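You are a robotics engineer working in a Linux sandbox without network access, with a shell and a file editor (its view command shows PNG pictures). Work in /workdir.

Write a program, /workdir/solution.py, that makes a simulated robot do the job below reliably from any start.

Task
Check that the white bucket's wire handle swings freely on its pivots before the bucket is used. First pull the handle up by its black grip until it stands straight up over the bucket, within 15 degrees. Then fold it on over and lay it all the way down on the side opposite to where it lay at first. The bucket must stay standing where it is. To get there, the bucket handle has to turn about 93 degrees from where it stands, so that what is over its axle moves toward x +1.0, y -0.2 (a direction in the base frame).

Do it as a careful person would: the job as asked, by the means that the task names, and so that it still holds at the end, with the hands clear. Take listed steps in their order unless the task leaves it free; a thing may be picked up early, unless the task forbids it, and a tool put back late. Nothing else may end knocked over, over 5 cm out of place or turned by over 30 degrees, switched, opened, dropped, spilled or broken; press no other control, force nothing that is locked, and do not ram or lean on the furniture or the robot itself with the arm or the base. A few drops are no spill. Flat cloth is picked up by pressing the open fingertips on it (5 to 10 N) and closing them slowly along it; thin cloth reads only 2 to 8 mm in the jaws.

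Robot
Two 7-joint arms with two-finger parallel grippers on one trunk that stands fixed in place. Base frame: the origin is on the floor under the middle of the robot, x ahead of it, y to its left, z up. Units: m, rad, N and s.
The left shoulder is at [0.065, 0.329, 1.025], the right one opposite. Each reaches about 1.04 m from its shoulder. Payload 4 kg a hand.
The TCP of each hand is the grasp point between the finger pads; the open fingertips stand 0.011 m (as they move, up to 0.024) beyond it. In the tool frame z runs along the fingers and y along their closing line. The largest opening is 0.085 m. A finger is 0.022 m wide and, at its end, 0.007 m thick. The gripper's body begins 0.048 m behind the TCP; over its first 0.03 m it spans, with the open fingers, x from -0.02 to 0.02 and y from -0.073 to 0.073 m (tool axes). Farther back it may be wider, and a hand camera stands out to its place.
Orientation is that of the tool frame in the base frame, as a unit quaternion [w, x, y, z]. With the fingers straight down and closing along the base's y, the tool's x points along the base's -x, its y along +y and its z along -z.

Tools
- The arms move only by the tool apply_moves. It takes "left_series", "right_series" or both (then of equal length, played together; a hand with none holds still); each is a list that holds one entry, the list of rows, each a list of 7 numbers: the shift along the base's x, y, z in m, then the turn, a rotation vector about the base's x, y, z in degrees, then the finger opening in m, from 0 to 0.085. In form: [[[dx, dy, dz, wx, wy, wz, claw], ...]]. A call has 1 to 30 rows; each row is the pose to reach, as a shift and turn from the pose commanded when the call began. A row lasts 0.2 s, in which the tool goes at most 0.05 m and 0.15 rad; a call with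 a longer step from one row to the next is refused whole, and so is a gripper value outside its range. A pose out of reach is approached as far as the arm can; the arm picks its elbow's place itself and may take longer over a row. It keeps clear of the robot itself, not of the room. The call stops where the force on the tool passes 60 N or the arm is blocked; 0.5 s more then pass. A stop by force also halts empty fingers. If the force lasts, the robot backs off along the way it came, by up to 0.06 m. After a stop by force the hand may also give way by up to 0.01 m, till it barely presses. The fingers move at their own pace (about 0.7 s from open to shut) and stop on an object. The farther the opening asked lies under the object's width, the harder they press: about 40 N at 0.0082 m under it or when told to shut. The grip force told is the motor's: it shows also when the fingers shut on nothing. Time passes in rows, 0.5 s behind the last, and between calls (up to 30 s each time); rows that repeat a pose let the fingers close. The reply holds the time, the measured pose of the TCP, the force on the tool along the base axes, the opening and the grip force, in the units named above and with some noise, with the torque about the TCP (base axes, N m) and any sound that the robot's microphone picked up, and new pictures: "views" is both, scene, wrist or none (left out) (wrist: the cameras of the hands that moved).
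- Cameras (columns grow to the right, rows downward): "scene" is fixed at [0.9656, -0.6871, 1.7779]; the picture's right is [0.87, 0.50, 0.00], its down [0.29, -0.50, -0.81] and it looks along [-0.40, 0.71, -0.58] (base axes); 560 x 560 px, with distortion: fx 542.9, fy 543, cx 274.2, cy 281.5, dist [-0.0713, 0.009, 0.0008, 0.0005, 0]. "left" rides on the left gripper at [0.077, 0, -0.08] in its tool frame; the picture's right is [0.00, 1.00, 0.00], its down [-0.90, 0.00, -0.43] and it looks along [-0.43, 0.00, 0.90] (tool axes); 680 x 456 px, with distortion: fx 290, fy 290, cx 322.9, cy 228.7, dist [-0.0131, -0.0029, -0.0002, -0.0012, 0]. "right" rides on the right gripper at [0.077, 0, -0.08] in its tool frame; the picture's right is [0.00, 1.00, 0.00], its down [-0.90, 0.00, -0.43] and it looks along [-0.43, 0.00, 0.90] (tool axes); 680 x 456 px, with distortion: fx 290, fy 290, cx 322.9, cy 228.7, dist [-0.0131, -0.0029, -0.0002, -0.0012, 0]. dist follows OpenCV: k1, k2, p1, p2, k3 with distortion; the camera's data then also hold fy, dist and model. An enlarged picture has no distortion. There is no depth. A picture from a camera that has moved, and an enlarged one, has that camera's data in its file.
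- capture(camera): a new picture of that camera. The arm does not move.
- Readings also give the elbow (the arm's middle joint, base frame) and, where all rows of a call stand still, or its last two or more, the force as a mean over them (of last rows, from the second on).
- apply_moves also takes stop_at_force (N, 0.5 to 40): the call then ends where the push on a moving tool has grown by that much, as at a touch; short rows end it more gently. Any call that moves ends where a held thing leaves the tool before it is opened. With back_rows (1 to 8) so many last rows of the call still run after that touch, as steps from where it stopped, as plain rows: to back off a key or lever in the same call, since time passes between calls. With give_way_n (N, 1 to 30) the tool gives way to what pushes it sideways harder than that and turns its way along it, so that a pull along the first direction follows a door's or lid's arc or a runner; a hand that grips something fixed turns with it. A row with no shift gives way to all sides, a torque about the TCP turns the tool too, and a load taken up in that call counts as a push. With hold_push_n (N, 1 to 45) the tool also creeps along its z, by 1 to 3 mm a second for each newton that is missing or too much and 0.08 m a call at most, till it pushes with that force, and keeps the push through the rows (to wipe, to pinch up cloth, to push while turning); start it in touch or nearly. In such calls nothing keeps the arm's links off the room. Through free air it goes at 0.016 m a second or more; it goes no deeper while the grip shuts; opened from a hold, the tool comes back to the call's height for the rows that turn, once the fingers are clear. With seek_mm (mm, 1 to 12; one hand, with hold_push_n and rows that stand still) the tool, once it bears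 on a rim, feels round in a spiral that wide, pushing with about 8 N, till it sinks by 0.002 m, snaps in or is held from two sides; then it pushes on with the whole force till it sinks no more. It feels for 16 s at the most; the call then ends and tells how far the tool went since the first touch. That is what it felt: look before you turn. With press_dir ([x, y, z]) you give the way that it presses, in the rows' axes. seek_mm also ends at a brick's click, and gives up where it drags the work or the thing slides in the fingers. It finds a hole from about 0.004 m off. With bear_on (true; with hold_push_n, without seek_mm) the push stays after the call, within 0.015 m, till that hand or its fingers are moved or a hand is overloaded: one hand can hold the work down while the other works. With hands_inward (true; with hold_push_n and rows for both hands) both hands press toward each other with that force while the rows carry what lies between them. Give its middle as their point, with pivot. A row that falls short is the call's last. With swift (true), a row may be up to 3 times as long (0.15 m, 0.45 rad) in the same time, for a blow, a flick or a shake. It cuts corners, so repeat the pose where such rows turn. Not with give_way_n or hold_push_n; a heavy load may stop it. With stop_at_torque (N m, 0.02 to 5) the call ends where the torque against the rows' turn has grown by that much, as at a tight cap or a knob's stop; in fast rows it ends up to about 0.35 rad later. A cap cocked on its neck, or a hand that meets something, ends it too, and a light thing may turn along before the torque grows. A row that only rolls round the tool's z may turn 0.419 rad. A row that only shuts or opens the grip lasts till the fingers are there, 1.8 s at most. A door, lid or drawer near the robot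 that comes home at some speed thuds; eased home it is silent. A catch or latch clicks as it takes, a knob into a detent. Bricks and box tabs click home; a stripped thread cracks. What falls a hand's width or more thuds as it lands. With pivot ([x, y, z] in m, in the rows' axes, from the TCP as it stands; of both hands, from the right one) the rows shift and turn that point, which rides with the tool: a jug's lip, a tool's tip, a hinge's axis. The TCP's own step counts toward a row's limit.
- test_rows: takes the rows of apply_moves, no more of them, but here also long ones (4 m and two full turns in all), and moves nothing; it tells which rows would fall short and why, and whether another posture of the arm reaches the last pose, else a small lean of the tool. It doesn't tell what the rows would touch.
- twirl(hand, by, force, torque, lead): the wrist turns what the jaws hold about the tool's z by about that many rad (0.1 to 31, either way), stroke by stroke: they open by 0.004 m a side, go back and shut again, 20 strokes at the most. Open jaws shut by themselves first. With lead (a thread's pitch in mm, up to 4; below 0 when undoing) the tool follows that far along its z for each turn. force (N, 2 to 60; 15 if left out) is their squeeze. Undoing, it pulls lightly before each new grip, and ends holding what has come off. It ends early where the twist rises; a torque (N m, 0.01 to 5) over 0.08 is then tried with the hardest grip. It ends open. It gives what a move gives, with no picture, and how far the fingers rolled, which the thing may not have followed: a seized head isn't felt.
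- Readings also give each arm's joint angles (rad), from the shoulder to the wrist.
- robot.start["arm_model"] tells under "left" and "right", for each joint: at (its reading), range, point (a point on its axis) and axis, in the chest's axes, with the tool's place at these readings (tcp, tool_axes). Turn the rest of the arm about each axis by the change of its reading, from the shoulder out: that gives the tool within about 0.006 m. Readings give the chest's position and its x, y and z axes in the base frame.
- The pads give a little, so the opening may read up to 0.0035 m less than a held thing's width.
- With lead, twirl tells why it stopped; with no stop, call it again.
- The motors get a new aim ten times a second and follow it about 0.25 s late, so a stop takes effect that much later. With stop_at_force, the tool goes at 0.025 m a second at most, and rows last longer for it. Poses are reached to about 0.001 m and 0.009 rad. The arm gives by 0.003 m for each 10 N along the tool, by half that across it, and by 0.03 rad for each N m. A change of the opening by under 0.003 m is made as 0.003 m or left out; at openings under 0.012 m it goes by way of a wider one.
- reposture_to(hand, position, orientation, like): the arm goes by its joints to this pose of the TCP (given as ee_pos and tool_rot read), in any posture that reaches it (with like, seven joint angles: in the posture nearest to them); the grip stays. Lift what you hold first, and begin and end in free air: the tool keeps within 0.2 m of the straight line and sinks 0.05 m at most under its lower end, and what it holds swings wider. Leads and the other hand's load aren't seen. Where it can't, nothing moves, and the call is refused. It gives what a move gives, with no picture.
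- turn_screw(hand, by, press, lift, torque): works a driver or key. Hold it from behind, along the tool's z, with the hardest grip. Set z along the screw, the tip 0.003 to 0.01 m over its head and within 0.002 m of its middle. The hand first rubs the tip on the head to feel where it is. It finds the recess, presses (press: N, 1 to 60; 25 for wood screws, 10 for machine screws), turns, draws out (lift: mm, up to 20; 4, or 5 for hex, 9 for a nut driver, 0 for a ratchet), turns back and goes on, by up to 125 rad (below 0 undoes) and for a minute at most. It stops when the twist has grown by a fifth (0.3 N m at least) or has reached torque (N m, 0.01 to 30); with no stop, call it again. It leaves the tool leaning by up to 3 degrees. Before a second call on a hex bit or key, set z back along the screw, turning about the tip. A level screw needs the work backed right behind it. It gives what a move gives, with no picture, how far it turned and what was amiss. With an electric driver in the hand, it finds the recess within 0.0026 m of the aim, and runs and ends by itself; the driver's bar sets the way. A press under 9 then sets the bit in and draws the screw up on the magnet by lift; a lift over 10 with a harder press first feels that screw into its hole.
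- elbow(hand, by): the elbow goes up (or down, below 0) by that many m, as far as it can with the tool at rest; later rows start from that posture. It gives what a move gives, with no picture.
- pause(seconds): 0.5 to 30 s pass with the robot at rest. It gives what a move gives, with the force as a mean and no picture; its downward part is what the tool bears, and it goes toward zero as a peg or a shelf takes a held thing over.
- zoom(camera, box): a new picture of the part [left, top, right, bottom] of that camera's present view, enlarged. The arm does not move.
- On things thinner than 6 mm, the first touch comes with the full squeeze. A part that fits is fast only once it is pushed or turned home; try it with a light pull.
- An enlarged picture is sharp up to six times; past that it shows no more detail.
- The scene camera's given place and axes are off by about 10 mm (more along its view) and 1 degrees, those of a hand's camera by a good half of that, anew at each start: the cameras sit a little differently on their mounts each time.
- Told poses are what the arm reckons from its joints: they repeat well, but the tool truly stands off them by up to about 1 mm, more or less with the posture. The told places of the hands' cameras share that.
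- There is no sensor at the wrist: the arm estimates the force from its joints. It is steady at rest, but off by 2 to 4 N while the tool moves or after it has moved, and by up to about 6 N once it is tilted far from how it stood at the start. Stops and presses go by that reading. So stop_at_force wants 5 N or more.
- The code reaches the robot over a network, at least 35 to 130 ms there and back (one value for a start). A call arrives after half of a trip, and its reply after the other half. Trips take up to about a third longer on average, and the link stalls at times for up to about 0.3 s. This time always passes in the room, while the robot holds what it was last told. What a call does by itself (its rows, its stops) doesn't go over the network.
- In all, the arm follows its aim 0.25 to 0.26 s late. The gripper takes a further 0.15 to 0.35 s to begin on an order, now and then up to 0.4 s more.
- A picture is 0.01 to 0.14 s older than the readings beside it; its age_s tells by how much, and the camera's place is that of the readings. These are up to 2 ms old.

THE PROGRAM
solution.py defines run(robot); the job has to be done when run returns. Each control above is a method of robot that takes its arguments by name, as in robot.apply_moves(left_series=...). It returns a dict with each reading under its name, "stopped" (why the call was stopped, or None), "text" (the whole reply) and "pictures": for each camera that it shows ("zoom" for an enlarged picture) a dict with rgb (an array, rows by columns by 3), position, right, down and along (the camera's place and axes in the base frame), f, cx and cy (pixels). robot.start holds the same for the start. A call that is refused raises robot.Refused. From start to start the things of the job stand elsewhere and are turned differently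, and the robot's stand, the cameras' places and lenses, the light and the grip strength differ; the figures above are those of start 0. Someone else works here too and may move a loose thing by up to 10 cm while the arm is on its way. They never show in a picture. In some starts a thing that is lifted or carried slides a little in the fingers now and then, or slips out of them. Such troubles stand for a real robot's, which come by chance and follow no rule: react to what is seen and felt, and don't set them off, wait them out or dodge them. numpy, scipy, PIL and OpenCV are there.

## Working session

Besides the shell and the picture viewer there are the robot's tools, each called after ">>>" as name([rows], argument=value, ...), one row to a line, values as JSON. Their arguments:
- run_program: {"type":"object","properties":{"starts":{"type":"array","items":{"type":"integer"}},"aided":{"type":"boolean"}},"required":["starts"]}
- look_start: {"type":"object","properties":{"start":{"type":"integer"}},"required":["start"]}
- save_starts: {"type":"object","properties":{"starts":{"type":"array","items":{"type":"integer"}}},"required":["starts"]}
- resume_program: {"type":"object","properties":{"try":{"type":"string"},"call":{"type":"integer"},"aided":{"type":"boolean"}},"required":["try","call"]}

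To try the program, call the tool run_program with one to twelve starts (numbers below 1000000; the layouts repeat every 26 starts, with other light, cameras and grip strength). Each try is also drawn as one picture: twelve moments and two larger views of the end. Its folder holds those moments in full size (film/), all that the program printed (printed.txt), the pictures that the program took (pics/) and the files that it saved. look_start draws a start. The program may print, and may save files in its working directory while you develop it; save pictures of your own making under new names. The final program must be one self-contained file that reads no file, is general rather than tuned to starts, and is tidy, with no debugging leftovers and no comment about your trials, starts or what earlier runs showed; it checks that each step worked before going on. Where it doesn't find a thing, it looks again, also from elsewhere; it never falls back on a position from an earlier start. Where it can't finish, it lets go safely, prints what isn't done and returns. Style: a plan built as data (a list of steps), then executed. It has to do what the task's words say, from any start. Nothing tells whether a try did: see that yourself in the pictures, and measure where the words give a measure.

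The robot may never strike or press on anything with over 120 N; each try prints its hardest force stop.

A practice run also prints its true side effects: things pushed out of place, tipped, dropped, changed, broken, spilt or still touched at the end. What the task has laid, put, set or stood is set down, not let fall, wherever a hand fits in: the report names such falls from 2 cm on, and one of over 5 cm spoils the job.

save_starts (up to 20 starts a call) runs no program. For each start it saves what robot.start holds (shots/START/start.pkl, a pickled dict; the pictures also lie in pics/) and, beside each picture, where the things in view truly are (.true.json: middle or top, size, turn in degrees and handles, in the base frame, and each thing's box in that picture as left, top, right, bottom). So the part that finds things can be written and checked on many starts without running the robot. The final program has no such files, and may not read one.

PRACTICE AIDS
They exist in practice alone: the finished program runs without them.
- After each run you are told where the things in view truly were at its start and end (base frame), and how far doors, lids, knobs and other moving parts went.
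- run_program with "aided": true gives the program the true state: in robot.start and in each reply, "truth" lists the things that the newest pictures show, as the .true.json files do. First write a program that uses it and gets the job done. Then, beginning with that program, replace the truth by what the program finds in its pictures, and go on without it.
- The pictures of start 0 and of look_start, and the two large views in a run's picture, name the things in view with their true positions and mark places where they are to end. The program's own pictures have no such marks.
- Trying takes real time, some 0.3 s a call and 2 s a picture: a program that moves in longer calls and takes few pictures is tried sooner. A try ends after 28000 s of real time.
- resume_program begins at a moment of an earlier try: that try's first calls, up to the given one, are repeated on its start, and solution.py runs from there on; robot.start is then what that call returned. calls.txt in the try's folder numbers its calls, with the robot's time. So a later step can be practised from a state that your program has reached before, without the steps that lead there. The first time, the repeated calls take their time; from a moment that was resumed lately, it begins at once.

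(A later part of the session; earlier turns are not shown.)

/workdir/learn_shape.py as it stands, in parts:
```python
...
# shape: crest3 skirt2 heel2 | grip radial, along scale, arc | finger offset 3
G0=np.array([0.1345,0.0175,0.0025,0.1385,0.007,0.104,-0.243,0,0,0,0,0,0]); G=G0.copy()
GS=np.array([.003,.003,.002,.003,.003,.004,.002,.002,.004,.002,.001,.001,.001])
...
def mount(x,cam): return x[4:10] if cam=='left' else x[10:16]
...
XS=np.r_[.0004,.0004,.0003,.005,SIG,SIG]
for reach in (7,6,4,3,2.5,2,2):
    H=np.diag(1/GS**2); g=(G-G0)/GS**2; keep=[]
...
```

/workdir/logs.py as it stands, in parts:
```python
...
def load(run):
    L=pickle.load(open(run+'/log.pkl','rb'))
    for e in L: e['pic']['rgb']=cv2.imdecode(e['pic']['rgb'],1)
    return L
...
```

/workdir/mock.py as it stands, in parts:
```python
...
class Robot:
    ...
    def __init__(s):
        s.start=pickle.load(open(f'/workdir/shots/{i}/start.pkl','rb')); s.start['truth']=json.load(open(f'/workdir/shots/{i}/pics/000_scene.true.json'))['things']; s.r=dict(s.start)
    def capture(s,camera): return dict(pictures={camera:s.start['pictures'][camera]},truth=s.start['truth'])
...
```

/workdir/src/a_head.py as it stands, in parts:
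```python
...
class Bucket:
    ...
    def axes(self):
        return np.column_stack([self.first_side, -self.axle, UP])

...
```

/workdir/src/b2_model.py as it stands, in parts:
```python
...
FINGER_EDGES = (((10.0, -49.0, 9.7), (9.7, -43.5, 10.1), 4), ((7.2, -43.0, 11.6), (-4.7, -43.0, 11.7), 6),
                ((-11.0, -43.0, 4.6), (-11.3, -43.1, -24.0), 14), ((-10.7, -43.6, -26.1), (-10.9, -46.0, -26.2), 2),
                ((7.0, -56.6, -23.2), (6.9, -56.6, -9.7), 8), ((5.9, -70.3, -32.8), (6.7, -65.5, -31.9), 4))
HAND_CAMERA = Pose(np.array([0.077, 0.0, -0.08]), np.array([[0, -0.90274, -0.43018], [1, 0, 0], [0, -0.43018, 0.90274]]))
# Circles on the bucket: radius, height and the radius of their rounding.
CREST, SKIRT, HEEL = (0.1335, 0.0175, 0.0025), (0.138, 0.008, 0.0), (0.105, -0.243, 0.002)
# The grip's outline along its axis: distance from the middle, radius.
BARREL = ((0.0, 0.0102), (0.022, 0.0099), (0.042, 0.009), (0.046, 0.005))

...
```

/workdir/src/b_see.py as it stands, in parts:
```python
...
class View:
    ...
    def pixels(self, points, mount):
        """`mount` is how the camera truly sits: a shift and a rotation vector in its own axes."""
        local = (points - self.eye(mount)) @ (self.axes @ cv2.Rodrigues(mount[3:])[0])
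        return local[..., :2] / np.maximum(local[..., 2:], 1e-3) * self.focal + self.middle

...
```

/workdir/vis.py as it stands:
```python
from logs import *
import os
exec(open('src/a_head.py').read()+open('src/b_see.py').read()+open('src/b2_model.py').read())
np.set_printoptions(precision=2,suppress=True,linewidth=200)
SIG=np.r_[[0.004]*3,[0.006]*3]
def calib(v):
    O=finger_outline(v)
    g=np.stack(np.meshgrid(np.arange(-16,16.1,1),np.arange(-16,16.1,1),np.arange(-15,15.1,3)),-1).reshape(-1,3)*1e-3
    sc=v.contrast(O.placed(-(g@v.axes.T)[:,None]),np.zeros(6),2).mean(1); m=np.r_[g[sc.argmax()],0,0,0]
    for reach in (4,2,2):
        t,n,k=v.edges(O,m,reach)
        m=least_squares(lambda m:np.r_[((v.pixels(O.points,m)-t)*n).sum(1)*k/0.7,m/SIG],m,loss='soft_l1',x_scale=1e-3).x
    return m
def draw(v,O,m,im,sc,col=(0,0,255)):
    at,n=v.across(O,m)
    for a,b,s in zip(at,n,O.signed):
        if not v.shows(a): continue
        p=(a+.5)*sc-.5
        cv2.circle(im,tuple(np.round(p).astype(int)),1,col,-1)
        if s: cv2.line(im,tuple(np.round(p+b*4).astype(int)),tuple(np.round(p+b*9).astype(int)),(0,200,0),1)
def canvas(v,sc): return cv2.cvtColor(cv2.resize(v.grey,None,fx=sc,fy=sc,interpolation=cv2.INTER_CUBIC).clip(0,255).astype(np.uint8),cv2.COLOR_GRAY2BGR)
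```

```bash
cd /workdir && cat >> learn_shape.py <<'E'
# refine the finger edges with the mounts of the bundle
S0=np.array([[a,b] for a,b,n in FINGER_EDGES])/1000; CNT=[n for a,b,n in FINGER_EDGES]
def fo(v,S):
    p=np.concatenate([np.linspace(a,b,n) for (a,b),n in zip(S,CNT)]); return v.place+(np.r_[p,p*[1,-1,1]]-HAND_CAMERA.place)@(v.axes@HAND_CAMERA.axes.T).T
def fr(x):
    S=x.reshape(-1,2,3); return np.concatenate([((v.pixels(fo(v,S),mount(R['x'],v.camera))-t)*n).sum(1)*k/0.4 for R in runs for v,(t,n,k) in R['FE']]+[(S-S0).ravel()/0.001])
s=least_squares(fr,S0.ravel(),loss='cauchy',x_scale=1e-3); print((s.x.reshape(-1,6)*1e3).round(1).tolist())
E
python - <<'E'
s=open('/workdir/src/b2_model.py').read()
s=s.replace("(0.1335, 0.0175, 0.0025), (0.138, 0.008, 0.0), (0.105, -0.243, 0.002)","(0.1362, 0.0192, 0.0013), (0.1386, 0.0077, 0.0), (0.1015, -0.2421, 0.002)")
s=s.replace("((0.0, 0.0102), (0.022, 0.0099), (0.042, 0.009), (0.046, 0.005))","((0.0, 0.0101), (0.040, 0.0087), (0.044, 0.0052))")
open('/workdir/src/b2_model.py','w').write(s)
s=open('/workdir/learn_shape.py').read()
s=s.replace("G0=np.array([0.1345,0.0175,0.0025,0.1385,0.007,0.104,-0.243,0,0,0,0,0,0])","G0=np.array([*CREST,*SKIRT[:2],*HEEL[:2],0,0,-.001,0,0,0])").replace("(7,6,4,3,2.5,2,2)","(6,4,3,2.5,2.5)")
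open('/workdir/learn_shape.py','w').write(s)
import json,numpy as np
d=[]
for i in range(26):
    h=json.load(open(f'/workdir/shots/{i}/pics/000_scene.true.json'))['things'][0]; v=np.array(h['handles'][0])-h['pivot']; d.append((np.hypot(*v[:2]),v[2]))
print(np.mean(d,0))
E
python learn_shape.py 2>&1 | grep -v -e Warn -e ^runs
```

```text
[ 0.14577992 -0.008     ]
  return _methods._mean(a, axis=axis, dtype=dtype,
  ret = ret.dtype.type(ret / rcount)
6 [ 136.13   19.35    1.13  138.1     7.45  101.76 -241.44    0.12    0.05   -1.2    -0.02   -0.04   -0.05]
4 [ 136.15   19.28    1.17  138.09    7.39  101.59 -241.93    0.1     0.08   -1.19   -0.1    -0.05    0.02]
3 [ 136.17   19.28    1.18  138.24    7.48  101.54 -242.04    0.09    0.08   -1.19   -0.13   -0.05    0.05]
2.5 [ 136.2    19.26    1.21  138.41    7.6   101.54 -242.05    0.09    0.08   -1.18   -0.14   -0.05    0.05]
2.5 [ 136.22   19.25    1.22  138.53    7.69  101.53 -242.06    0.09    0.08   -1.18   -0.15   -0.05    0.05]
mean [-0.04  0.09 -0.01 -0.5   0.8  -1.25  0.86 -3.85  1.16  0.62 -1.4   0.34  0.22 -5.54  3.48  0.36]
0 0 0 1040 0.05 0.69
0 0 1 859 0.08 0.27
0 1 1 754 -0.09 0.5
0 2 1 431 -0.0 0.3
0 3 1 995 0.06 0.32
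1 0 0 1006 -0.06 0.81
1 0 1 469 0.0 0.49
1 1 1 384 -0.02 0.75
1 2 1 231 -0.02 0.55
1 3 1 670 -0.02 0.43
2 0 0 508 -0.03 0.8
2 0 1 305 -0.1 0.56
2 1 1 293 0.18 0.81
2 2 1 147 -0.07 0.33
2 3 1 605 -0.01 0.63
[(0, np.float64(0.07)), (4, np.float64(0.02)), (8, np.float64(-0.01)), (12, np.float64(-0.0)), (16, np.float64(-0.0)), (20, np.float64(0.0)), (24, np.float64(-0.02)), (28, np.float64(-0.06)), (32, np.float64(-0.0)), (36, np.float64(0.01)), (40, np.float64(-0.09)), (44, np.float64(-0.02))]
[(0, -0.24), (12, -0.27), (24, -0.13), (36, 0.08), (48, 0.34), (60, 0.06), (72, -0.03), (84, -0.1), (96, 0.03), (108, 0.09), (120, 0.23), (132, 0.36), (144, 0.23), (156, nan), (168, nan), (180, nan), (192, nan), (204, -0.22), (216, -0.24), (228, -0.28), (240, -0.12), (252, 0.01), (264, 0.04), (276, 0.09), (288, 0.03), (300, 0.23), (312, 0.04), (324, -0.07), (336, -0.15), (348, -0.19)]
[[10.0, -49.0, 9.7, 9.4, -43.5, 10.3], [7.2, -43.3, 12.2, -4.7, -43.2, 12.1], [-11.3, -43.1, 4.6, -11.4, -43.2, -24.0], [-10.8, -43.6, -26.2, -10.7, -46.0, -26.4], [6.9, -56.6, -23.2, 6.7, -56.7, -9.7], [6.2, -70.3, -33.2, 6.7, -65.5, -31.9]]
```

```bash
cd /workdir && ls && cat src/a_head.py src/b_see.py src/b2_model.py
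```

```text
cam.py
common.py
exp.py
fingers.npy
kin.py
learn_fingers.py
learn_shape.py
logs.py
mock.py
mont.py
pics
plantest.py
runs
short.sh
shots
solution.py
src
start0
vis.py
"""Swing a bucket's wire handle up, over and down onto the other side.

One hand (the carrier) pinches the black grip lightly, so that it can turn between the pads,
stands the handle upright and folds it on over. The rim keeps those fingers from going all the
way down, so the other hand (the helper) puts a fingertip under the wire and eases it home.

The handle's angle is in degrees: 0 is level on its first side, 90 upright, 180 level opposite.
"""
import itertools
from dataclasses import dataclass, replace

import cv2
import numpy as np
from scipy.ndimage import map_coordinates
from scipy.optimize import least_squares
from scipy.spatial.transform import Rotation

UP = np.array([0.0, 0.0, 1.0])
HANDS = ("left", "right")

# The bucket, in m from the middle of the handle's axle.
ARC = 0.146
GRIP_RADIUS = 0.0102
GRIP_HALF = 0.046
WIRE_RADIUS = 0.002
LIP_OUTSIDE = 0.1385
LIP_TOP = 0.020
FOOT = -0.245
FIRST_REST, UPRIGHT, HAND_OVER, LAST_REST = -3.0, 90.0, 160.0, 183.0

# The fingers.
OPEN, LOOSE, PINCH = 0.085, 0.04, 0.019
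PAD_HALF = 0.011
SHALLOW, DEEP = 0.003, 0.012
SAG = 0.0015


def unit(v):
    return np.asarray(v, float) / np.linalg.norm(v)


def turn(axis, degrees):
    return Rotation.from_rotvec(np.radians(degrees) * np.asarray(axis)).as_matrix()


def cos(degrees):
    return np.cos(np.radians(degrees))


def sin(degrees):
    return np.sin(np.radians(degrees))


def tool_axes(along, camera_side):
    """Tool frame whose fingers point `along`, with the hand's camera toward `camera_side`."""
    z = unit(along)
    x = unit(camera_side - z * (camera_side @ z))
    return np.column_stack([x, np.cross(z, x), z])


def fingertip(opening):
    """How far the fingertips stand beyond the TCP."""
    return 0.011 + 0.013 * np.sqrt(max(0.0, 1 - (opening / OPEN) ** 2))


@dataclass(frozen=True)
class Pose:
    place: np.ndarray
    axes: np.ndarray
    opening: float = OPEN

    def shifted(self, by):
        return replace(self, place=self.place + by)

    def drawn_back(self, by):
        return self.shifted(-by * self.axes[:, 2])


@dataclass(frozen=True)
class Bucket:
    centre: np.ndarray
    heading: float
    angle: float = FIRST_REST

    @property
    def first_side(self):
        return np.array([cos(self.heading), sin(self.heading), 0.0])

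    @property
    def axle(self):
        return np.cross(self.first_side, UP)

    @property
    def axes(self):
        return np.column_stack([self.first_side, -self.axle, UP])

    def spoke(self, angle):
        return self.first_side * cos(angle) + UP * sin(angle)

    def grip(self, angle):
        return self.centre + ARC * self.spoke(angle)



# ---------------------------------------------------------------- seeing

class View:
    """One picture, freed of distortion, with its camera."""

    def __init__(self, camera, picture):
        self.camera = camera
        self.place = np.array(picture["position"], float)
        self.axes = Rotation.from_matrix(np.column_stack([picture[k] for k in ("right", "down", "along")])).as_matrix()
        self.focal = np.array([picture["f"], picture.get("fy", picture["f"])])
        self.middle = np.array([picture["cx"], picture["cy"]])
        lens = np.r_[np.c_[np.diag(self.focal), self.middle], [[0, 0, 1]]]
        grey = np.asarray(picture["rgb"], np.float32).mean(axis=2)
        grey = cv2.undistort(grey, lens, np.array(picture.get("dist", np.zeros(5)), float))
        self.grey = cv2.GaussianBlur(grey, (0, 0), 0.8)

    def eye(self, mount):
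        return self.place + self.axes @ mount[:3]

    def pixels(self, points, mount):
        """`mount` is how the camera truly sits: a shift and a rotation vector in its own axes."""
        local = (points - self.eye(mount)) @ (self.axes @ cv2.Rodrigues(mount[3:])[0])
        return local[..., :2] / np.maximum(local[..., 2:], 1e-3) * self.focal + self.middle

    def shows(self, pixels, margin=4):
        return np.all((pixels > margin) & (pixels < np.array(self.grey.shape[::-1]) - 1 - margin), axis=-1)

    def shade(self, pixels):
        return map_coordinates(self.grey, [pixels[..., 1], pixels[..., 0]], order=1, mode="nearest")

    def across(self, outline, mount):
        """Where an outline's points show, and the unit step toward their brighter side."""
        at = self.pixels(outline.points, mount)
        along = self.pixels(outline.points + 1e-3 * outline.tangents, mount) - at
        along /= np.linalg.norm(along, axis=-1, keepdims=True) + 1e-9
        return at, np.stack([along[..., 1], -along[..., 0]], axis=-1)

    def contrast(self, outline, mount, width):
        """From -1 to 1 for each point: how clearly an edge runs there, give or take `width` pixels."""
        at, normal = self.across(outline, mount)
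        bright, dark = self.shade(at + width * normal), self.shade(at - width * normal)
        step = np.tanh((bright - dark) / (bright + dark + 20) / 0.04)
        return np.where(outline.signed, step, np.abs(step)) * self.shows(at)

    def edges(self, outline, mount, reach):
        """For each point the nearest clear edge within `reach` pixels: (pixel, normal, found)."""
        at, normal = self.across(outline, mount)
        offsets = np.arange(-reach - 1, reach + 1.01, 0.5)
        line = at[:, None] + offsets[:, None] * normal[:, None]
        beside = 1.5 * normal[:, None, ::-1] * [1, -1]
        profile = sum(self.shade(line + k * beside) for k in (-1, 0, 1)) / 3
        slope = np.gradient(profile, 0.5, axis=1) / (profile.mean(axis=1, keepdims=True) + 10)
        slope = np.where(outline.signed[:, None], slope, np.abs(slope))
        before, here, after = slope[:, :-2], slope[:, 1:-1], slope[:, 2:]
        peaks = np.where((here >= before) & (here > after) & (here > 0.008), here, 0)
        rows, best = np.arange(len(at)), (np.sqrt(peaks) * np.exp(-(offsets[1:-1] / reach) ** 2)).argmax(axis=1)
        before, here, after = before[rows, best], here[rows, best], after[rows, best]
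        offset = offsets[1:-1][best] + 0.25 * (after - before) / np.maximum(2 * here - before - after, 1e-9)
        found = (peaks[rows, best] > 0) & self.shows(at, reach + 2)
        return at + np.where(found, offset, 0)[:, None] * normal, normal, found


@dataclass(frozen=True)
class Outline:
    """Points on edges. Where `signed`, the picture is brighter to the left of the tangent."""
    points: np.ndarray
    tangents: np.ndarray
    signed: np.ndarray

    def __add__(self, other):
        return Outline(*map(np.concatenate, zip(vars(self).values(), vars(other).values())))

    def __getitem__(self, keep):
        return Outline(self.points[keep], self.tangents[keep], self.signed[keep])

    def placed(self, origin, axes=np.eye(3)):
        return Outline(origin + self.points @ axes.T, self.tangents @ axes.T, self.signed)


# Edges of an open finger against the room, in mm in the tool frame: from, to, number of points.
FINGER_EDGES = (((10.0, -49.0, 9.7), (9.7, -43.5, 10.1), 4), ((7.2, -43.0, 11.6), (-4.7, -43.0, 11.7), 6),
                ((-11.0, -43.0, 4.6), (-11.3, -43.1, -24.0), 14), ((-10.7, -43.6, -26.1), (-10.9, -46.0, -26.2), 2),
                ((7.0, -56.6, -23.2), (6.9, -56.6, -9.7), 8), ((5.9, -70.3, -32.8), (6.7, -65.5, -31.9), 4))
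HAND_CAMERA = Pose(np.array([0.077, 0.0, -0.08]), np.array([[0, -0.90274, -0.43018], [1, 0, 0], [0, -0.43018, 0.90274]]))
# Circles on the bucket: radius, height and the radius of their rounding.
CREST, SKIRT, HEEL = (0.1362, 0.0192, 0.0013), (0.1386, 0.0077, 0.0), (0.1015, -0.2421, 0.002)
# The grip's outline along its axis: distance from the middle, radius.
BARREL = ((0.0, 0.0101), (0.040, 0.0087), (0.044, 0.0052))


def finger_outline(view):
    points = np.concatenate([np.linspace(a, b, n) for a, b, n in FINGER_EDGES]) / 1000
    tangents = np.concatenate([[unit(np.subtract(b, a))] * n for a, b, n in FINGER_EDGES])
    both = Outline(np.r_[points, points * [1, -1, 1]], np.r_[tangents, tangents * [-1, 1, -1]], np.ones(2 * len(points), bool))
    return both.placed(-HAND_CAMERA.place).placed(view.place, view.axes @ HAND_CAMERA.axes.T)


def circle_outline(eye, circle, side, bearings):
    """The upper (side 1) or lower (side -1) edge of a rounded circle, and whether it faces the eye."""
    radius, height, rounding = circle
    out = np.column_stack([cos(bearings), sin(bearings), np.zeros(len(bearings))])
    tangents = np.cross(UP, out)
    points = radius * out + height * UP
    normals = np.cross(eye - points, tangents)
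    normals /= np.linalg.norm(normals, axis=1, keepdims=True)
    facing = out @ eye > radius
    return points + rounding * normals * (side * np.sign(normals[:, 2:])), tangents, facing


def body_outline(eye, step=4):
    """Edges of the bucket in its own frame, as seen from `eye`."""
    bearings = np.arange(0, 360, step)
    square = (cos(bearings) * eye[0] + sin(bearings) * eye[1] - LIP_OUTSIDE) / np.linalg.norm(eye[:2])
    points, tangents, facing = circle_outline(eye, CREST, 1, bearings)
    crest = Outline(points, -tangents, facing)[np.abs(square) > 0.12]
    points, tangents, facing = circle_outline(eye, SKIRT, -1, bearings)
    skirt = Outline(points, tangents, facing)[square > 0.12]
    points, tangents, facing = circle_outline(eye, HEEL, -1, bearings)
    heel = Outline(points, tangents, facing)[(square > 0.2) & (bearings % (2 * step) == 0)]
    return crest, skirt, heel


def grip_outline(eye, angle, count=48):
    """The grip's silhouette in the bucket's frame, as seen from `eye`."""
    middle = ARC * np.array([cos(angle), 0, sin(angle)])
    round_by = np.arange(0, 360, 10)
    hull = middle + np.concatenate([np.column_stack([radius * cos(round_by), np.full(36, way * along), radius * sin(round_by)])
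                                    for along, radius in BARREL for way in (1, -1)])
    local = (hull - eye) @ tool_axes(middle - eye, np.array([0.3, 0.5, 0.8]))
    flat = local[:, :2] / local[:, 2:]
    order = cv2.convexHull(flat.astype(np.float32), returnPoints=False)[:, 0]
    order = np.r_[order, order[0]]
    way = np.r_[0, np.cumsum(np.linalg.norm(np.diff(flat[order], axis=0), axis=1))]
    at = np.linspace(0, way[-1], count, endpoint=False)
    leg = np.searchsorted(way, at, side="right") - 1
    tangents = hull[order[leg + 1]] - hull[order[leg]]
    points = hull[order[leg]] + tangents * ((at - way[leg]) / (way[leg + 1] - way[leg]))[:, None]
    return Outline(points, tangents / np.linalg.norm(tangents, axis=1, keepdims=True), np.ones(count, bool))
```

```bash
cd /workdir && cat src/c_plan.py src/d_rig.py src/x_aided.py
```

```text
# ---------------------------------------------------------------- where the hands go

@dataclass(frozen=True)
class Carry:
    """How the carrier comes at the grip: skewed off the spoke and pitched down."""
    hand: str
    skew: float
    pitch: float
    camera: int

    def pose(self, bucket, angle, depth, opening):
        """The lower pad against the grip, its leading corner `depth` past the grip's axis."""
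        tilt = turn(bucket.axle, self.pitch)
        along = bucket.axle * sin(self.skew) - bucket.first_side * cos(self.skew)
        axes = tilt @ tool_axes(along, self.camera * np.cross(UP, along))
        past = (depth - PAD_HALF * abs(sin(self.skew))) / cos(self.skew)
        aim = bucket.grip(angle) - 0.015 * sin(self.skew) * bucket.axle
        rise = max(0.0, opening / 2 - GRIP_RADIUS) * (tilt @ UP)
        return Pose(aim + rise + axes[:, 2] * (past - fingertip(opening)), axes, opening)

    def swinging(self, bucket, angle):
        """Near the top the hand keeps a little low, so as never to lift the bucket."""
        sag = SAG * np.interp(angle, [45, 75, 120, 150], [0, 1, 1, 0])
        return self.pose(bucket, angle, DEEP, PINCH).shifted(-sag * bucket.spoke(angle))

    def waiting(self, bucket):
        return self.pose(bucket, bucket.angle - 3, SHALLOW, OPEN).drawn_back(0.05)

    def parked(self, bucket):
        return self.waiting(bucket).shifted(0.15 * cos(bucket.angle) * UP)

    def cleared(self, bucket):
        return self.pose(bucket, HAND_OVER, DEEP, LOOSE).drawn_back(0.08).shifted(0.03 * UP)

    def route(self, bucket):
        swing = [self.swinging(bucket, a) for a in np.linspace(bucket.angle, HAND_OVER, 9)]
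        return [self.parked(bucket), self.waiting(bucket), *swing, self.cleared(bucket)]


@dataclass(frozen=True)
class Help:
    """Where the helper's lower fingertip meets the wire: `round_by` degrees from the grip."""
    hand: str
    side: int
    round_by: float
    slant: float
    pitch: float = 10.0

    def outward(self, bucket):
        return self.side * bucket.axle * sin(self.round_by) - bucket.first_side * cos(self.round_by)

    def wire_height(self, angle):
        return ARC * cos(self.round_by) * sin(angle) - WIRE_RADIUS

    def pose(self, bucket, radius, height):
        """The inner corner of the lower pad at this radius, and this height over the axle."""
        out = self.outward(bucket)
        onward = self.side * np.cross(out, UP)
        level = onward * cos(self.slant) - out * sin(self.slant)
        along = level * cos(self.pitch) - UP * sin(self.pitch)
        axes = tool_axes(along, out * cos(self.slant) + onward * sin(self.slant))
        above = UP * cos(self.pitch) + level * sin(self.pitch)
        corner = bucket.centre + radius * out + height * UP
        return Pose(corner + PAD_HALF * axes[:, 0] - fingertip(OPEN) * along + OPEN / 2 * above, axes)

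    def under_wire(self, bucket, angle):
        """The corner moves with its spot on the wire, starting from just off the lip."""
        drift = ARC * cos(self.round_by) * (cos(angle) - cos(HAND_OVER)) * bucket.first_side
        return self.pose(bucket, LIP_OUTSIDE - 0.002, self.wire_height(angle)).shifted(drift)

    def waiting(self, bucket):
        return self.pose(bucket, LIP_OUTSIDE + 0.04, LIP_TOP).drawn_back(0.06)

    def parked(self, bucket):
        return self.waiting(bucket).drawn_back(0.06).shifted(0.12 * UP)

    def route(self, bucket):
        return [self.parked(bucket), self.waiting(bucket), self.pose(bucket, LIP_OUTSIDE, LIP_TOP),
                self.pose(bucket, LIP_OUTSIDE + 0.015, -0.015)]


class Arm:
    """Kinematics of one arm, from the model that the robot gives."""
    HAND_BALLS = np.array([[0, 0, -0.06, 0.045], [0, 0, -0.13, 0.045], [0, 0, -0.19, 0.046],
                           [0, 0, -0.25, 0.046], [0.077, 0, -0.095, 0.03]])
    RADII = np.r_[HAND_BALLS[:, 3], np.full(9, 0.055)]

    def __init__(self, start, hand):
        model = start["arm_model"][hand]
        chest, chest_axes = np.array(start["chest position"]), np.array(start["chest axes"]).T
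        self.at, self.range = np.array(model["at"]), np.array(model["range"])
        self.points = chest + np.array(model["point"]) @ chest_axes.T
        self.axes = np.array([unit(chest_axes @ a) for a in model["axis"]])
        self.tcp = chest + chest_axes @ model["tcp"]
        self.tool = Rotation.from_matrix(chest_axes @ np.array(model["tool_axes"]).T).as_matrix()
        self.shoulder = self.points[1]
        self.hand_length = np.linalg.norm(self.points[5] - self.tcp)
        self.reach = sum(np.linalg.norm(self.points[i + 2] - self.points[i]) for i in (1, 3))

    def forward(self, joints):
        """The tool's pose, and each joint's place and axis."""
        rot, shift = np.eye(3), np.zeros(3)
        points, axes = np.empty((7, 3)), np.empty((7, 3))
        for i, change in enumerate(joints - self.at):
            points[i], axes[i] = rot @ self.points[i] + shift, rot @ self.axes[i]
            rot = rot @ cv2.Rodrigues(self.axes[i] * change)[0]
            shift = points[i] - rot @ self.points[i]
        return Pose(rot @ self.tcp + shift, rot @ self.tool), points, axes

    def solve(self, goal, joints):
        """Joint angles for a pose, sought from the given ones; None if there are none."""
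        for _ in range(30):
            now, points, axes = self.forward(joints)
            error = np.r_[goal.place - now.place, 0.3 * cv2.Rodrigues(goal.axes @ now.axes.T)[0][:, 0]]
            if np.linalg.norm(error) < 5e-4:
                return joints
            jacobian = np.r_[np.cross(axes, now.place - points).T, 0.3 * axes.T]
            step = jacobian.T @ np.linalg.solve(jacobian @ jacobian.T + 1e-4 * np.eye(6), error)
            joints = np.clip(joints + step * min(1, 0.4 / np.abs(step).max()), *self.range.T)
        return None

    def balls(self, joints):
        """Centres of the balls (of RADII) that cover the hand, forearm and upper arm."""
        tool, points, _ = self.forward(joints)
        return np.r_[tool.place + self.HAND_BALLS[:, :3] @ tool.axes.T,
                     np.linspace(points[5], points[3], 5), np.linspace(points[3], points[1], 5)[1:]]

    def follow(self, route, joints):
        """The postures along a route from a first guess; None if it can't be followed."""
        postures = []
        for goal in route:
            joints = self.solve(goal, joints)
            if joints is None or (postures and np.abs(joints - postures[-1]).max() > 1.0):
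                return None
            postures.append(joints)
        return np.array(postures)

    def ease(self, postures, bucket):
        """Up to 1: how far postures keep from joint ends, a straight wrist, bucket, counter and trunk."""
        balls = np.array([self.balls(q) for q in postures])
        off = balls - bucket.centre
        beside = np.linalg.norm(off[..., :2], axis=-1) - LIP_OUTSIDE
        room = np.hypot(np.maximum(beside, 0), np.maximum(off[..., 2] - LIP_TOP, 0)) - self.RADII
        return min(1.0, np.minimum(postures - self.range[:, 0], self.range[:, 1] - postures).min() / 0.45,
                   np.abs(postures[:, 5]).min() / 0.4, room.min() / 0.012,
                   (off[:, :10, 2] - FOOT - 0.10).min() / 0.12,
                   (np.linalg.norm(balls[..., :2], axis=-1).min() - 0.12) / 0.08)

    def easiest(self, route, bucket):
        """(ease, postures) of the best way found to follow a route; (0, None) if there is none."""
        best = 0.0, None
        wrists = [p.place - self.hand_length * p.axes[:, 2] for p in route]
        if np.linalg.norm(np.array(wrists) - self.shoulder, axis=1).max() > self.reach - 0.005:
            return best
        for swivel, roll, bend in itertools.product((0.0, -0.7, 0.7), (-1.2, 1.2), (-1.0, 1.0)):
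            postures = self.follow(route, np.array([-swivel, 0.5, swivel, 1.5, roll, bend, 0.0]))
            ease = 0.0 if postures is None else self.ease(postures, bucket)
            if ease > best[0]:
                best = ease, postures
            if ease >= 1:
                break
        return best


def choose_holds(arms, bucket):
    """The best pair of ways for carrier and helper, each with the posture that it begins in."""
    def rated(ways, cost):
        found = []
        for way in ways:
            ease, postures = arms[way.hand].easiest(way.route(bucket), bucket)
            if ease > 0.2:
                balls = np.array([arms[way.hand].balls(q) for q in postures])
                found.append((ease - cost(way), way, postures[0], balls))
        return found

    def gap(a, b):
        return (np.linalg.norm(a[:, None, :, None] - b[None, :, None], axis=-1)
                - Arm.RADII[:, None] - Arm.RADII).min()

    carries = rated([Carry(*c) for c in itertools.product(HANDS, (0, -15, 15, -30, 30, -42, 42), (26, 14), (1, -1))],
                    lambda c: (c.skew / 60) ** 2 + (26 - c.pitch) / 120)
    helps = rated([Help(*h) for h in itertools.product(HANDS, (1, -1), (48, 55, 62), (22, 35, 50))],
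                  lambda h: (h.round_by - 48) / 60 + abs(h.slant - 35) / 200)
    pairs = []
    for (merit_a, carry, first_a, balls_a), (merit_b, help_, first_b, balls_b) in itertools.product(carries, helps):
        if carry.hand != help_.hand:
            apart = min(gap(balls_a, balls_b[:2]), gap(balls_a[-2:], balls_b))
            if apart > 0.02:
                pairs.append((merit_a + merit_b + min(apart, 0.07) / 0.1, carry, first_a, help_, first_b))
    return max(pairs, key=lambda p: p[0])[1:] if pairs else None



# ---------------------------------------------------------------- moving

class Setback(Exception):
    """A step didn't work out."""


class Rig:
    """The robot's hands, moved by absolute poses."""

    def __init__(self, robot):
        self.robot, self.reading = robot, robot.start
        self.arms = {hand: Arm(robot.start, hand) for hand in HANDS}
        self.aim = {hand: self.pose(hand) for hand in HANDS}

    def pose(self, hand):
        w, x, y, z = self.reading[f"{hand}_tool_rot"]
        return Pose(np.array(self.reading[f"{hand}_ee_pos"]), Rotation.from_quat([x, y, z, w]).as_matrix(),
                    min(OPEN, self.reading[f"{hand}_gripper_width"]))

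    def holds_grip(self, hand):
        return (PINCH + 0.0008 < self.reading[f"{hand}_gripper_width"] < 2 * GRIP_RADIUS + 0.004
                and self.reading[f"{hand}_finger_force"] > 1.0)

    def _call(self, hand, goal, control, /, **arguments):
        try:
            self.reading = control(**arguments)
        except self.robot.Refused as refusal:
            raise Setback(f"the {hand} arm refused a move: {refusal}") from None
        now = self.pose(hand)
        missed = np.linalg.norm(now.place - goal.place)
        if self.reading["stopped"] or missed > 0.006:
            self.aim[hand] = replace(now, opening=goal.opening)
            raise Setback(f"the {hand} hand ended {missed:.3f} m off its aim ({self.reading['stopped']})")
        self.aim[hand] = goal

    def move(self, hand, *goals, step=0.02):
        """Go through the poses in straight lines, at most `step` m a row."""
        way = [self.aim[hand]]
        for goal in goals:
            last = way[-1]
            twist = Rotation.from_matrix(goal.axes @ last.axes.T).as_rotvec()
            count = 1 + int(max(np.linalg.norm(goal.place - last.place) / step, np.linalg.norm(twist) / 0.1))
            way += [Pose(last.place + part * (goal.place - last.place),
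                         Rotation.from_rotvec(part * twist).as_matrix() @ last.axes, goal.opening)
                    for part in np.arange(1, count + 1) / count]
        for first in range(0, len(way) - 1, 30):
            origin, *poses = way[first:first + 31]
            rows = [[*map(float, p.place - origin.place),
                     *map(float, Rotation.from_matrix(p.axes @ origin.axes.T).as_rotvec(degrees=True)),
                     float(p.opening)] for p in poses]
            self._call(hand, poses[-1], self.robot.apply_moves, views="none", **{f"{hand}_series": [rows]})

    def set_fingers(self, hand, opening):
        self.move(hand, *[replace(self.aim[hand], opening=opening)] * 4)

    def swing(self, hand, goal, joints):
        """Go by the joints to a pose in free air, ending in about this posture."""
        x, y, z, w = Rotation.from_matrix(goal.axes).as_quat().tolist()
        self._call(hand, replace(goal, opening=self.aim[hand].opening), self.robot.reposture_to, hand=hand,
                   position=goal.place.tolist(), orientation=[w, x, y, z], like=joints.tolist())

    def picture(self, camera):
        return self.robot.capture(camera=camera)["pictures"][camera]

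import pickle
LOG = []
ERR = np.zeros(3)

def look_pose(hand, centre):
    side = 1 if hand == "left" else -1
    camera = np.array([0.36, 0.36 * side, centre[2] + 0.27])
    view = unit(centre - camera)
    across = unit(np.cross(view, UP))
    axes = tool_axes(turn(across, 25) @ view, UP)
    return Pose(camera - axes @ [0.077, 0, -0.08], axes)


def run(robot):
    np.set_printoptions(precision=3, suppress=True, linewidth=250)
    rig = Rig(robot)
    state = {}

    def truth():
        for t in state.get("truth", robot.start["truth"]):
            if t["name"] == "bucket handle":
                state["h"] = t
            if t["name"] == "bucket":
                state["b"] = t
        h = state["h"]
        ax = np.array(h["axis"]); 
        v = np.array(h["handles"][0]) - h["pivot"]
        head = np.degrees(np.arctan2(v[1], v[0]))
        if h["now"] < 0: head += 180
        if abs(h["now"]) < 45: head = state["head"]
        state["head"] = head % 360
        return Bucket(np.array(h["pivot"]), head % 360, 90 - h["now"])

    def snap(label, *cameras):
        for c in cameras:
            got = robot.capture(camera=c)
            state["truth"] = got.get("truth", [])
            p = dict(got["pictures"][c])
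            p["rgb"] = cv2.imencode(".png", p["rgb"])[1]
            b = truth()
            LOG.append(dict(label=label, camera=c, pic=p, reading={k: v for k, v in rig.reading.items() if k != "pictures"},
                            centre=b.centre, heading=b.heading, angle=b.angle))
        note(label)

    def note(label):
        b = truth(); r = rig.reading
        if label not in ("raised", "look", "waiting", "narrow", "at60", "hwait", "hnear", "loosed"): print(f"{label:7s} t={r['clock']:.0f} moved", np.round(1000 * (b.centre - first.centre)), f"head {b.heading:.1f} angle {b.angle:.0f} tilt {state['b']['tilt']}",
              *[r[h + k] for h in state.get("hands", HANDS)[:1] for k in ("_gripper_width", "_finger_force")])

    first = truth()
    try:
        for hand in HANDS:
            rig.move(hand, rig.aim[hand].shifted(np.array([-0.02, 0, 0.11])))
        snap("raised", *HANDS)
        for hand in HANDS:
            goal = look_pose(hand, truth().centre)
            ease, postures = rig.arms[hand].easiest([goal], truth())
            rig.swing(hand, goal, postures[0])
        snap("look", "scene", *HANDS)
        b = truth()
        carry, qa, help_, qb = choose_holds(rig.arms, b)
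        A, B = state['hands'] = carry.hand, help_.hand
        print(list(vars(carry).values()), list(vars(help_).values()))
        rig.swing(B, help_.parked(b), qb)
        rig.swing(A, carry.parked(b), qa)
        snap("parked", "scene", *HANDS)
        b = truth()
        rig.move(A, carry.waiting(b))
        snap("waiting", A)
        b = truth()
        b = replace(b, centre=b.centre + ERR)
        rig.move(A, carry.pose(b, FIRST_REST - 3, SHALLOW, OPEN), step=0.008)
        rig.move(A, *[carry.pose(b, a, SHALLOW, OPEN) for a in np.linspace(FIRST_REST - 3, 28, 18)])
        snap("lifted", A)
        rig.move(A, carry.pose(b, 28, DEEP, OPEN), *[carry.pose(b, 28, DEEP, w) for w in np.linspace(0.08, 0.026, 14)], step=0.005)
        snap("narrow", B)
        rig.move(A, *[carry.swinging(b, 28)] * 6)
        snap("deep", A)
        for a0, a1 in ((28, 60), (60, 90), (90, 115), (115, 140), (140, 160)):
            rig.move(A, *[carry.swinging(b, a) for a in np.linspace(a0, a1, 13)[1:]])
            snap(f"at{a1}", *({90: ("scene", A, B), 160: ("scene", A, B)}.get(a1, (B,))))
        print(rig.reading[A + "_joint angles"])
        b = truth()
        rig.move(B, help_.waiting(b))
        snap("hwait", B)
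        b = truth()
        rig.move(B, help_.pose(b, LIP_OUTSIDE + 0.012, 0.015), step=0.01)
        snap("hnear", B)
        rig.move(B, help_.pose(b, LIP_OUTSIDE - 0.002, 0.015), step=0.003)
        rig.move(B, help_.under_wire(b, HAND_OVER), step=0.003)
        snap("under", B)
        print(rig.reading[B + "_joint angles"])
        held = rig.aim[A]
        n = held.axes[:, 1] * np.sign(held.axes[2, 1])
        rig.move(A, *[replace(held, opening=w).shifted(n * (w / 2 - GRIP_RADIUS)) for w in (0.023, 0.027, 0.031, 0.035, 0.04, 0.04, 0.04)])
        snap("loosed", A)
        rig.move(A, rig.aim[A].drawn_back(0.08), step=0.006)
        rig.move(A, rig.aim[A].shifted(0.03 * UP))
        snap("out", *HANDS)
        rig.move(B, *[help_.under_wire(b, a) for a in np.linspace(HAND_OVER, 172, 10)])
        snap("half", B)
        rig.move(B, *[help_.under_wire(b, a) for a in np.linspace(172, LAST_REST + 5, 12)])
        rig.move(B, rig.aim[B].shifted(0.03 * help_.outward(b)), step=0.005)
        rig.move(B, help_.waiting(b), help_.parked(b))
        snap("end", "scene", *HANDS)
    except Setback as e:
        print("SETBACK", e)
    pickle.dump(LOG, open("log.pkl", "wb"))
```

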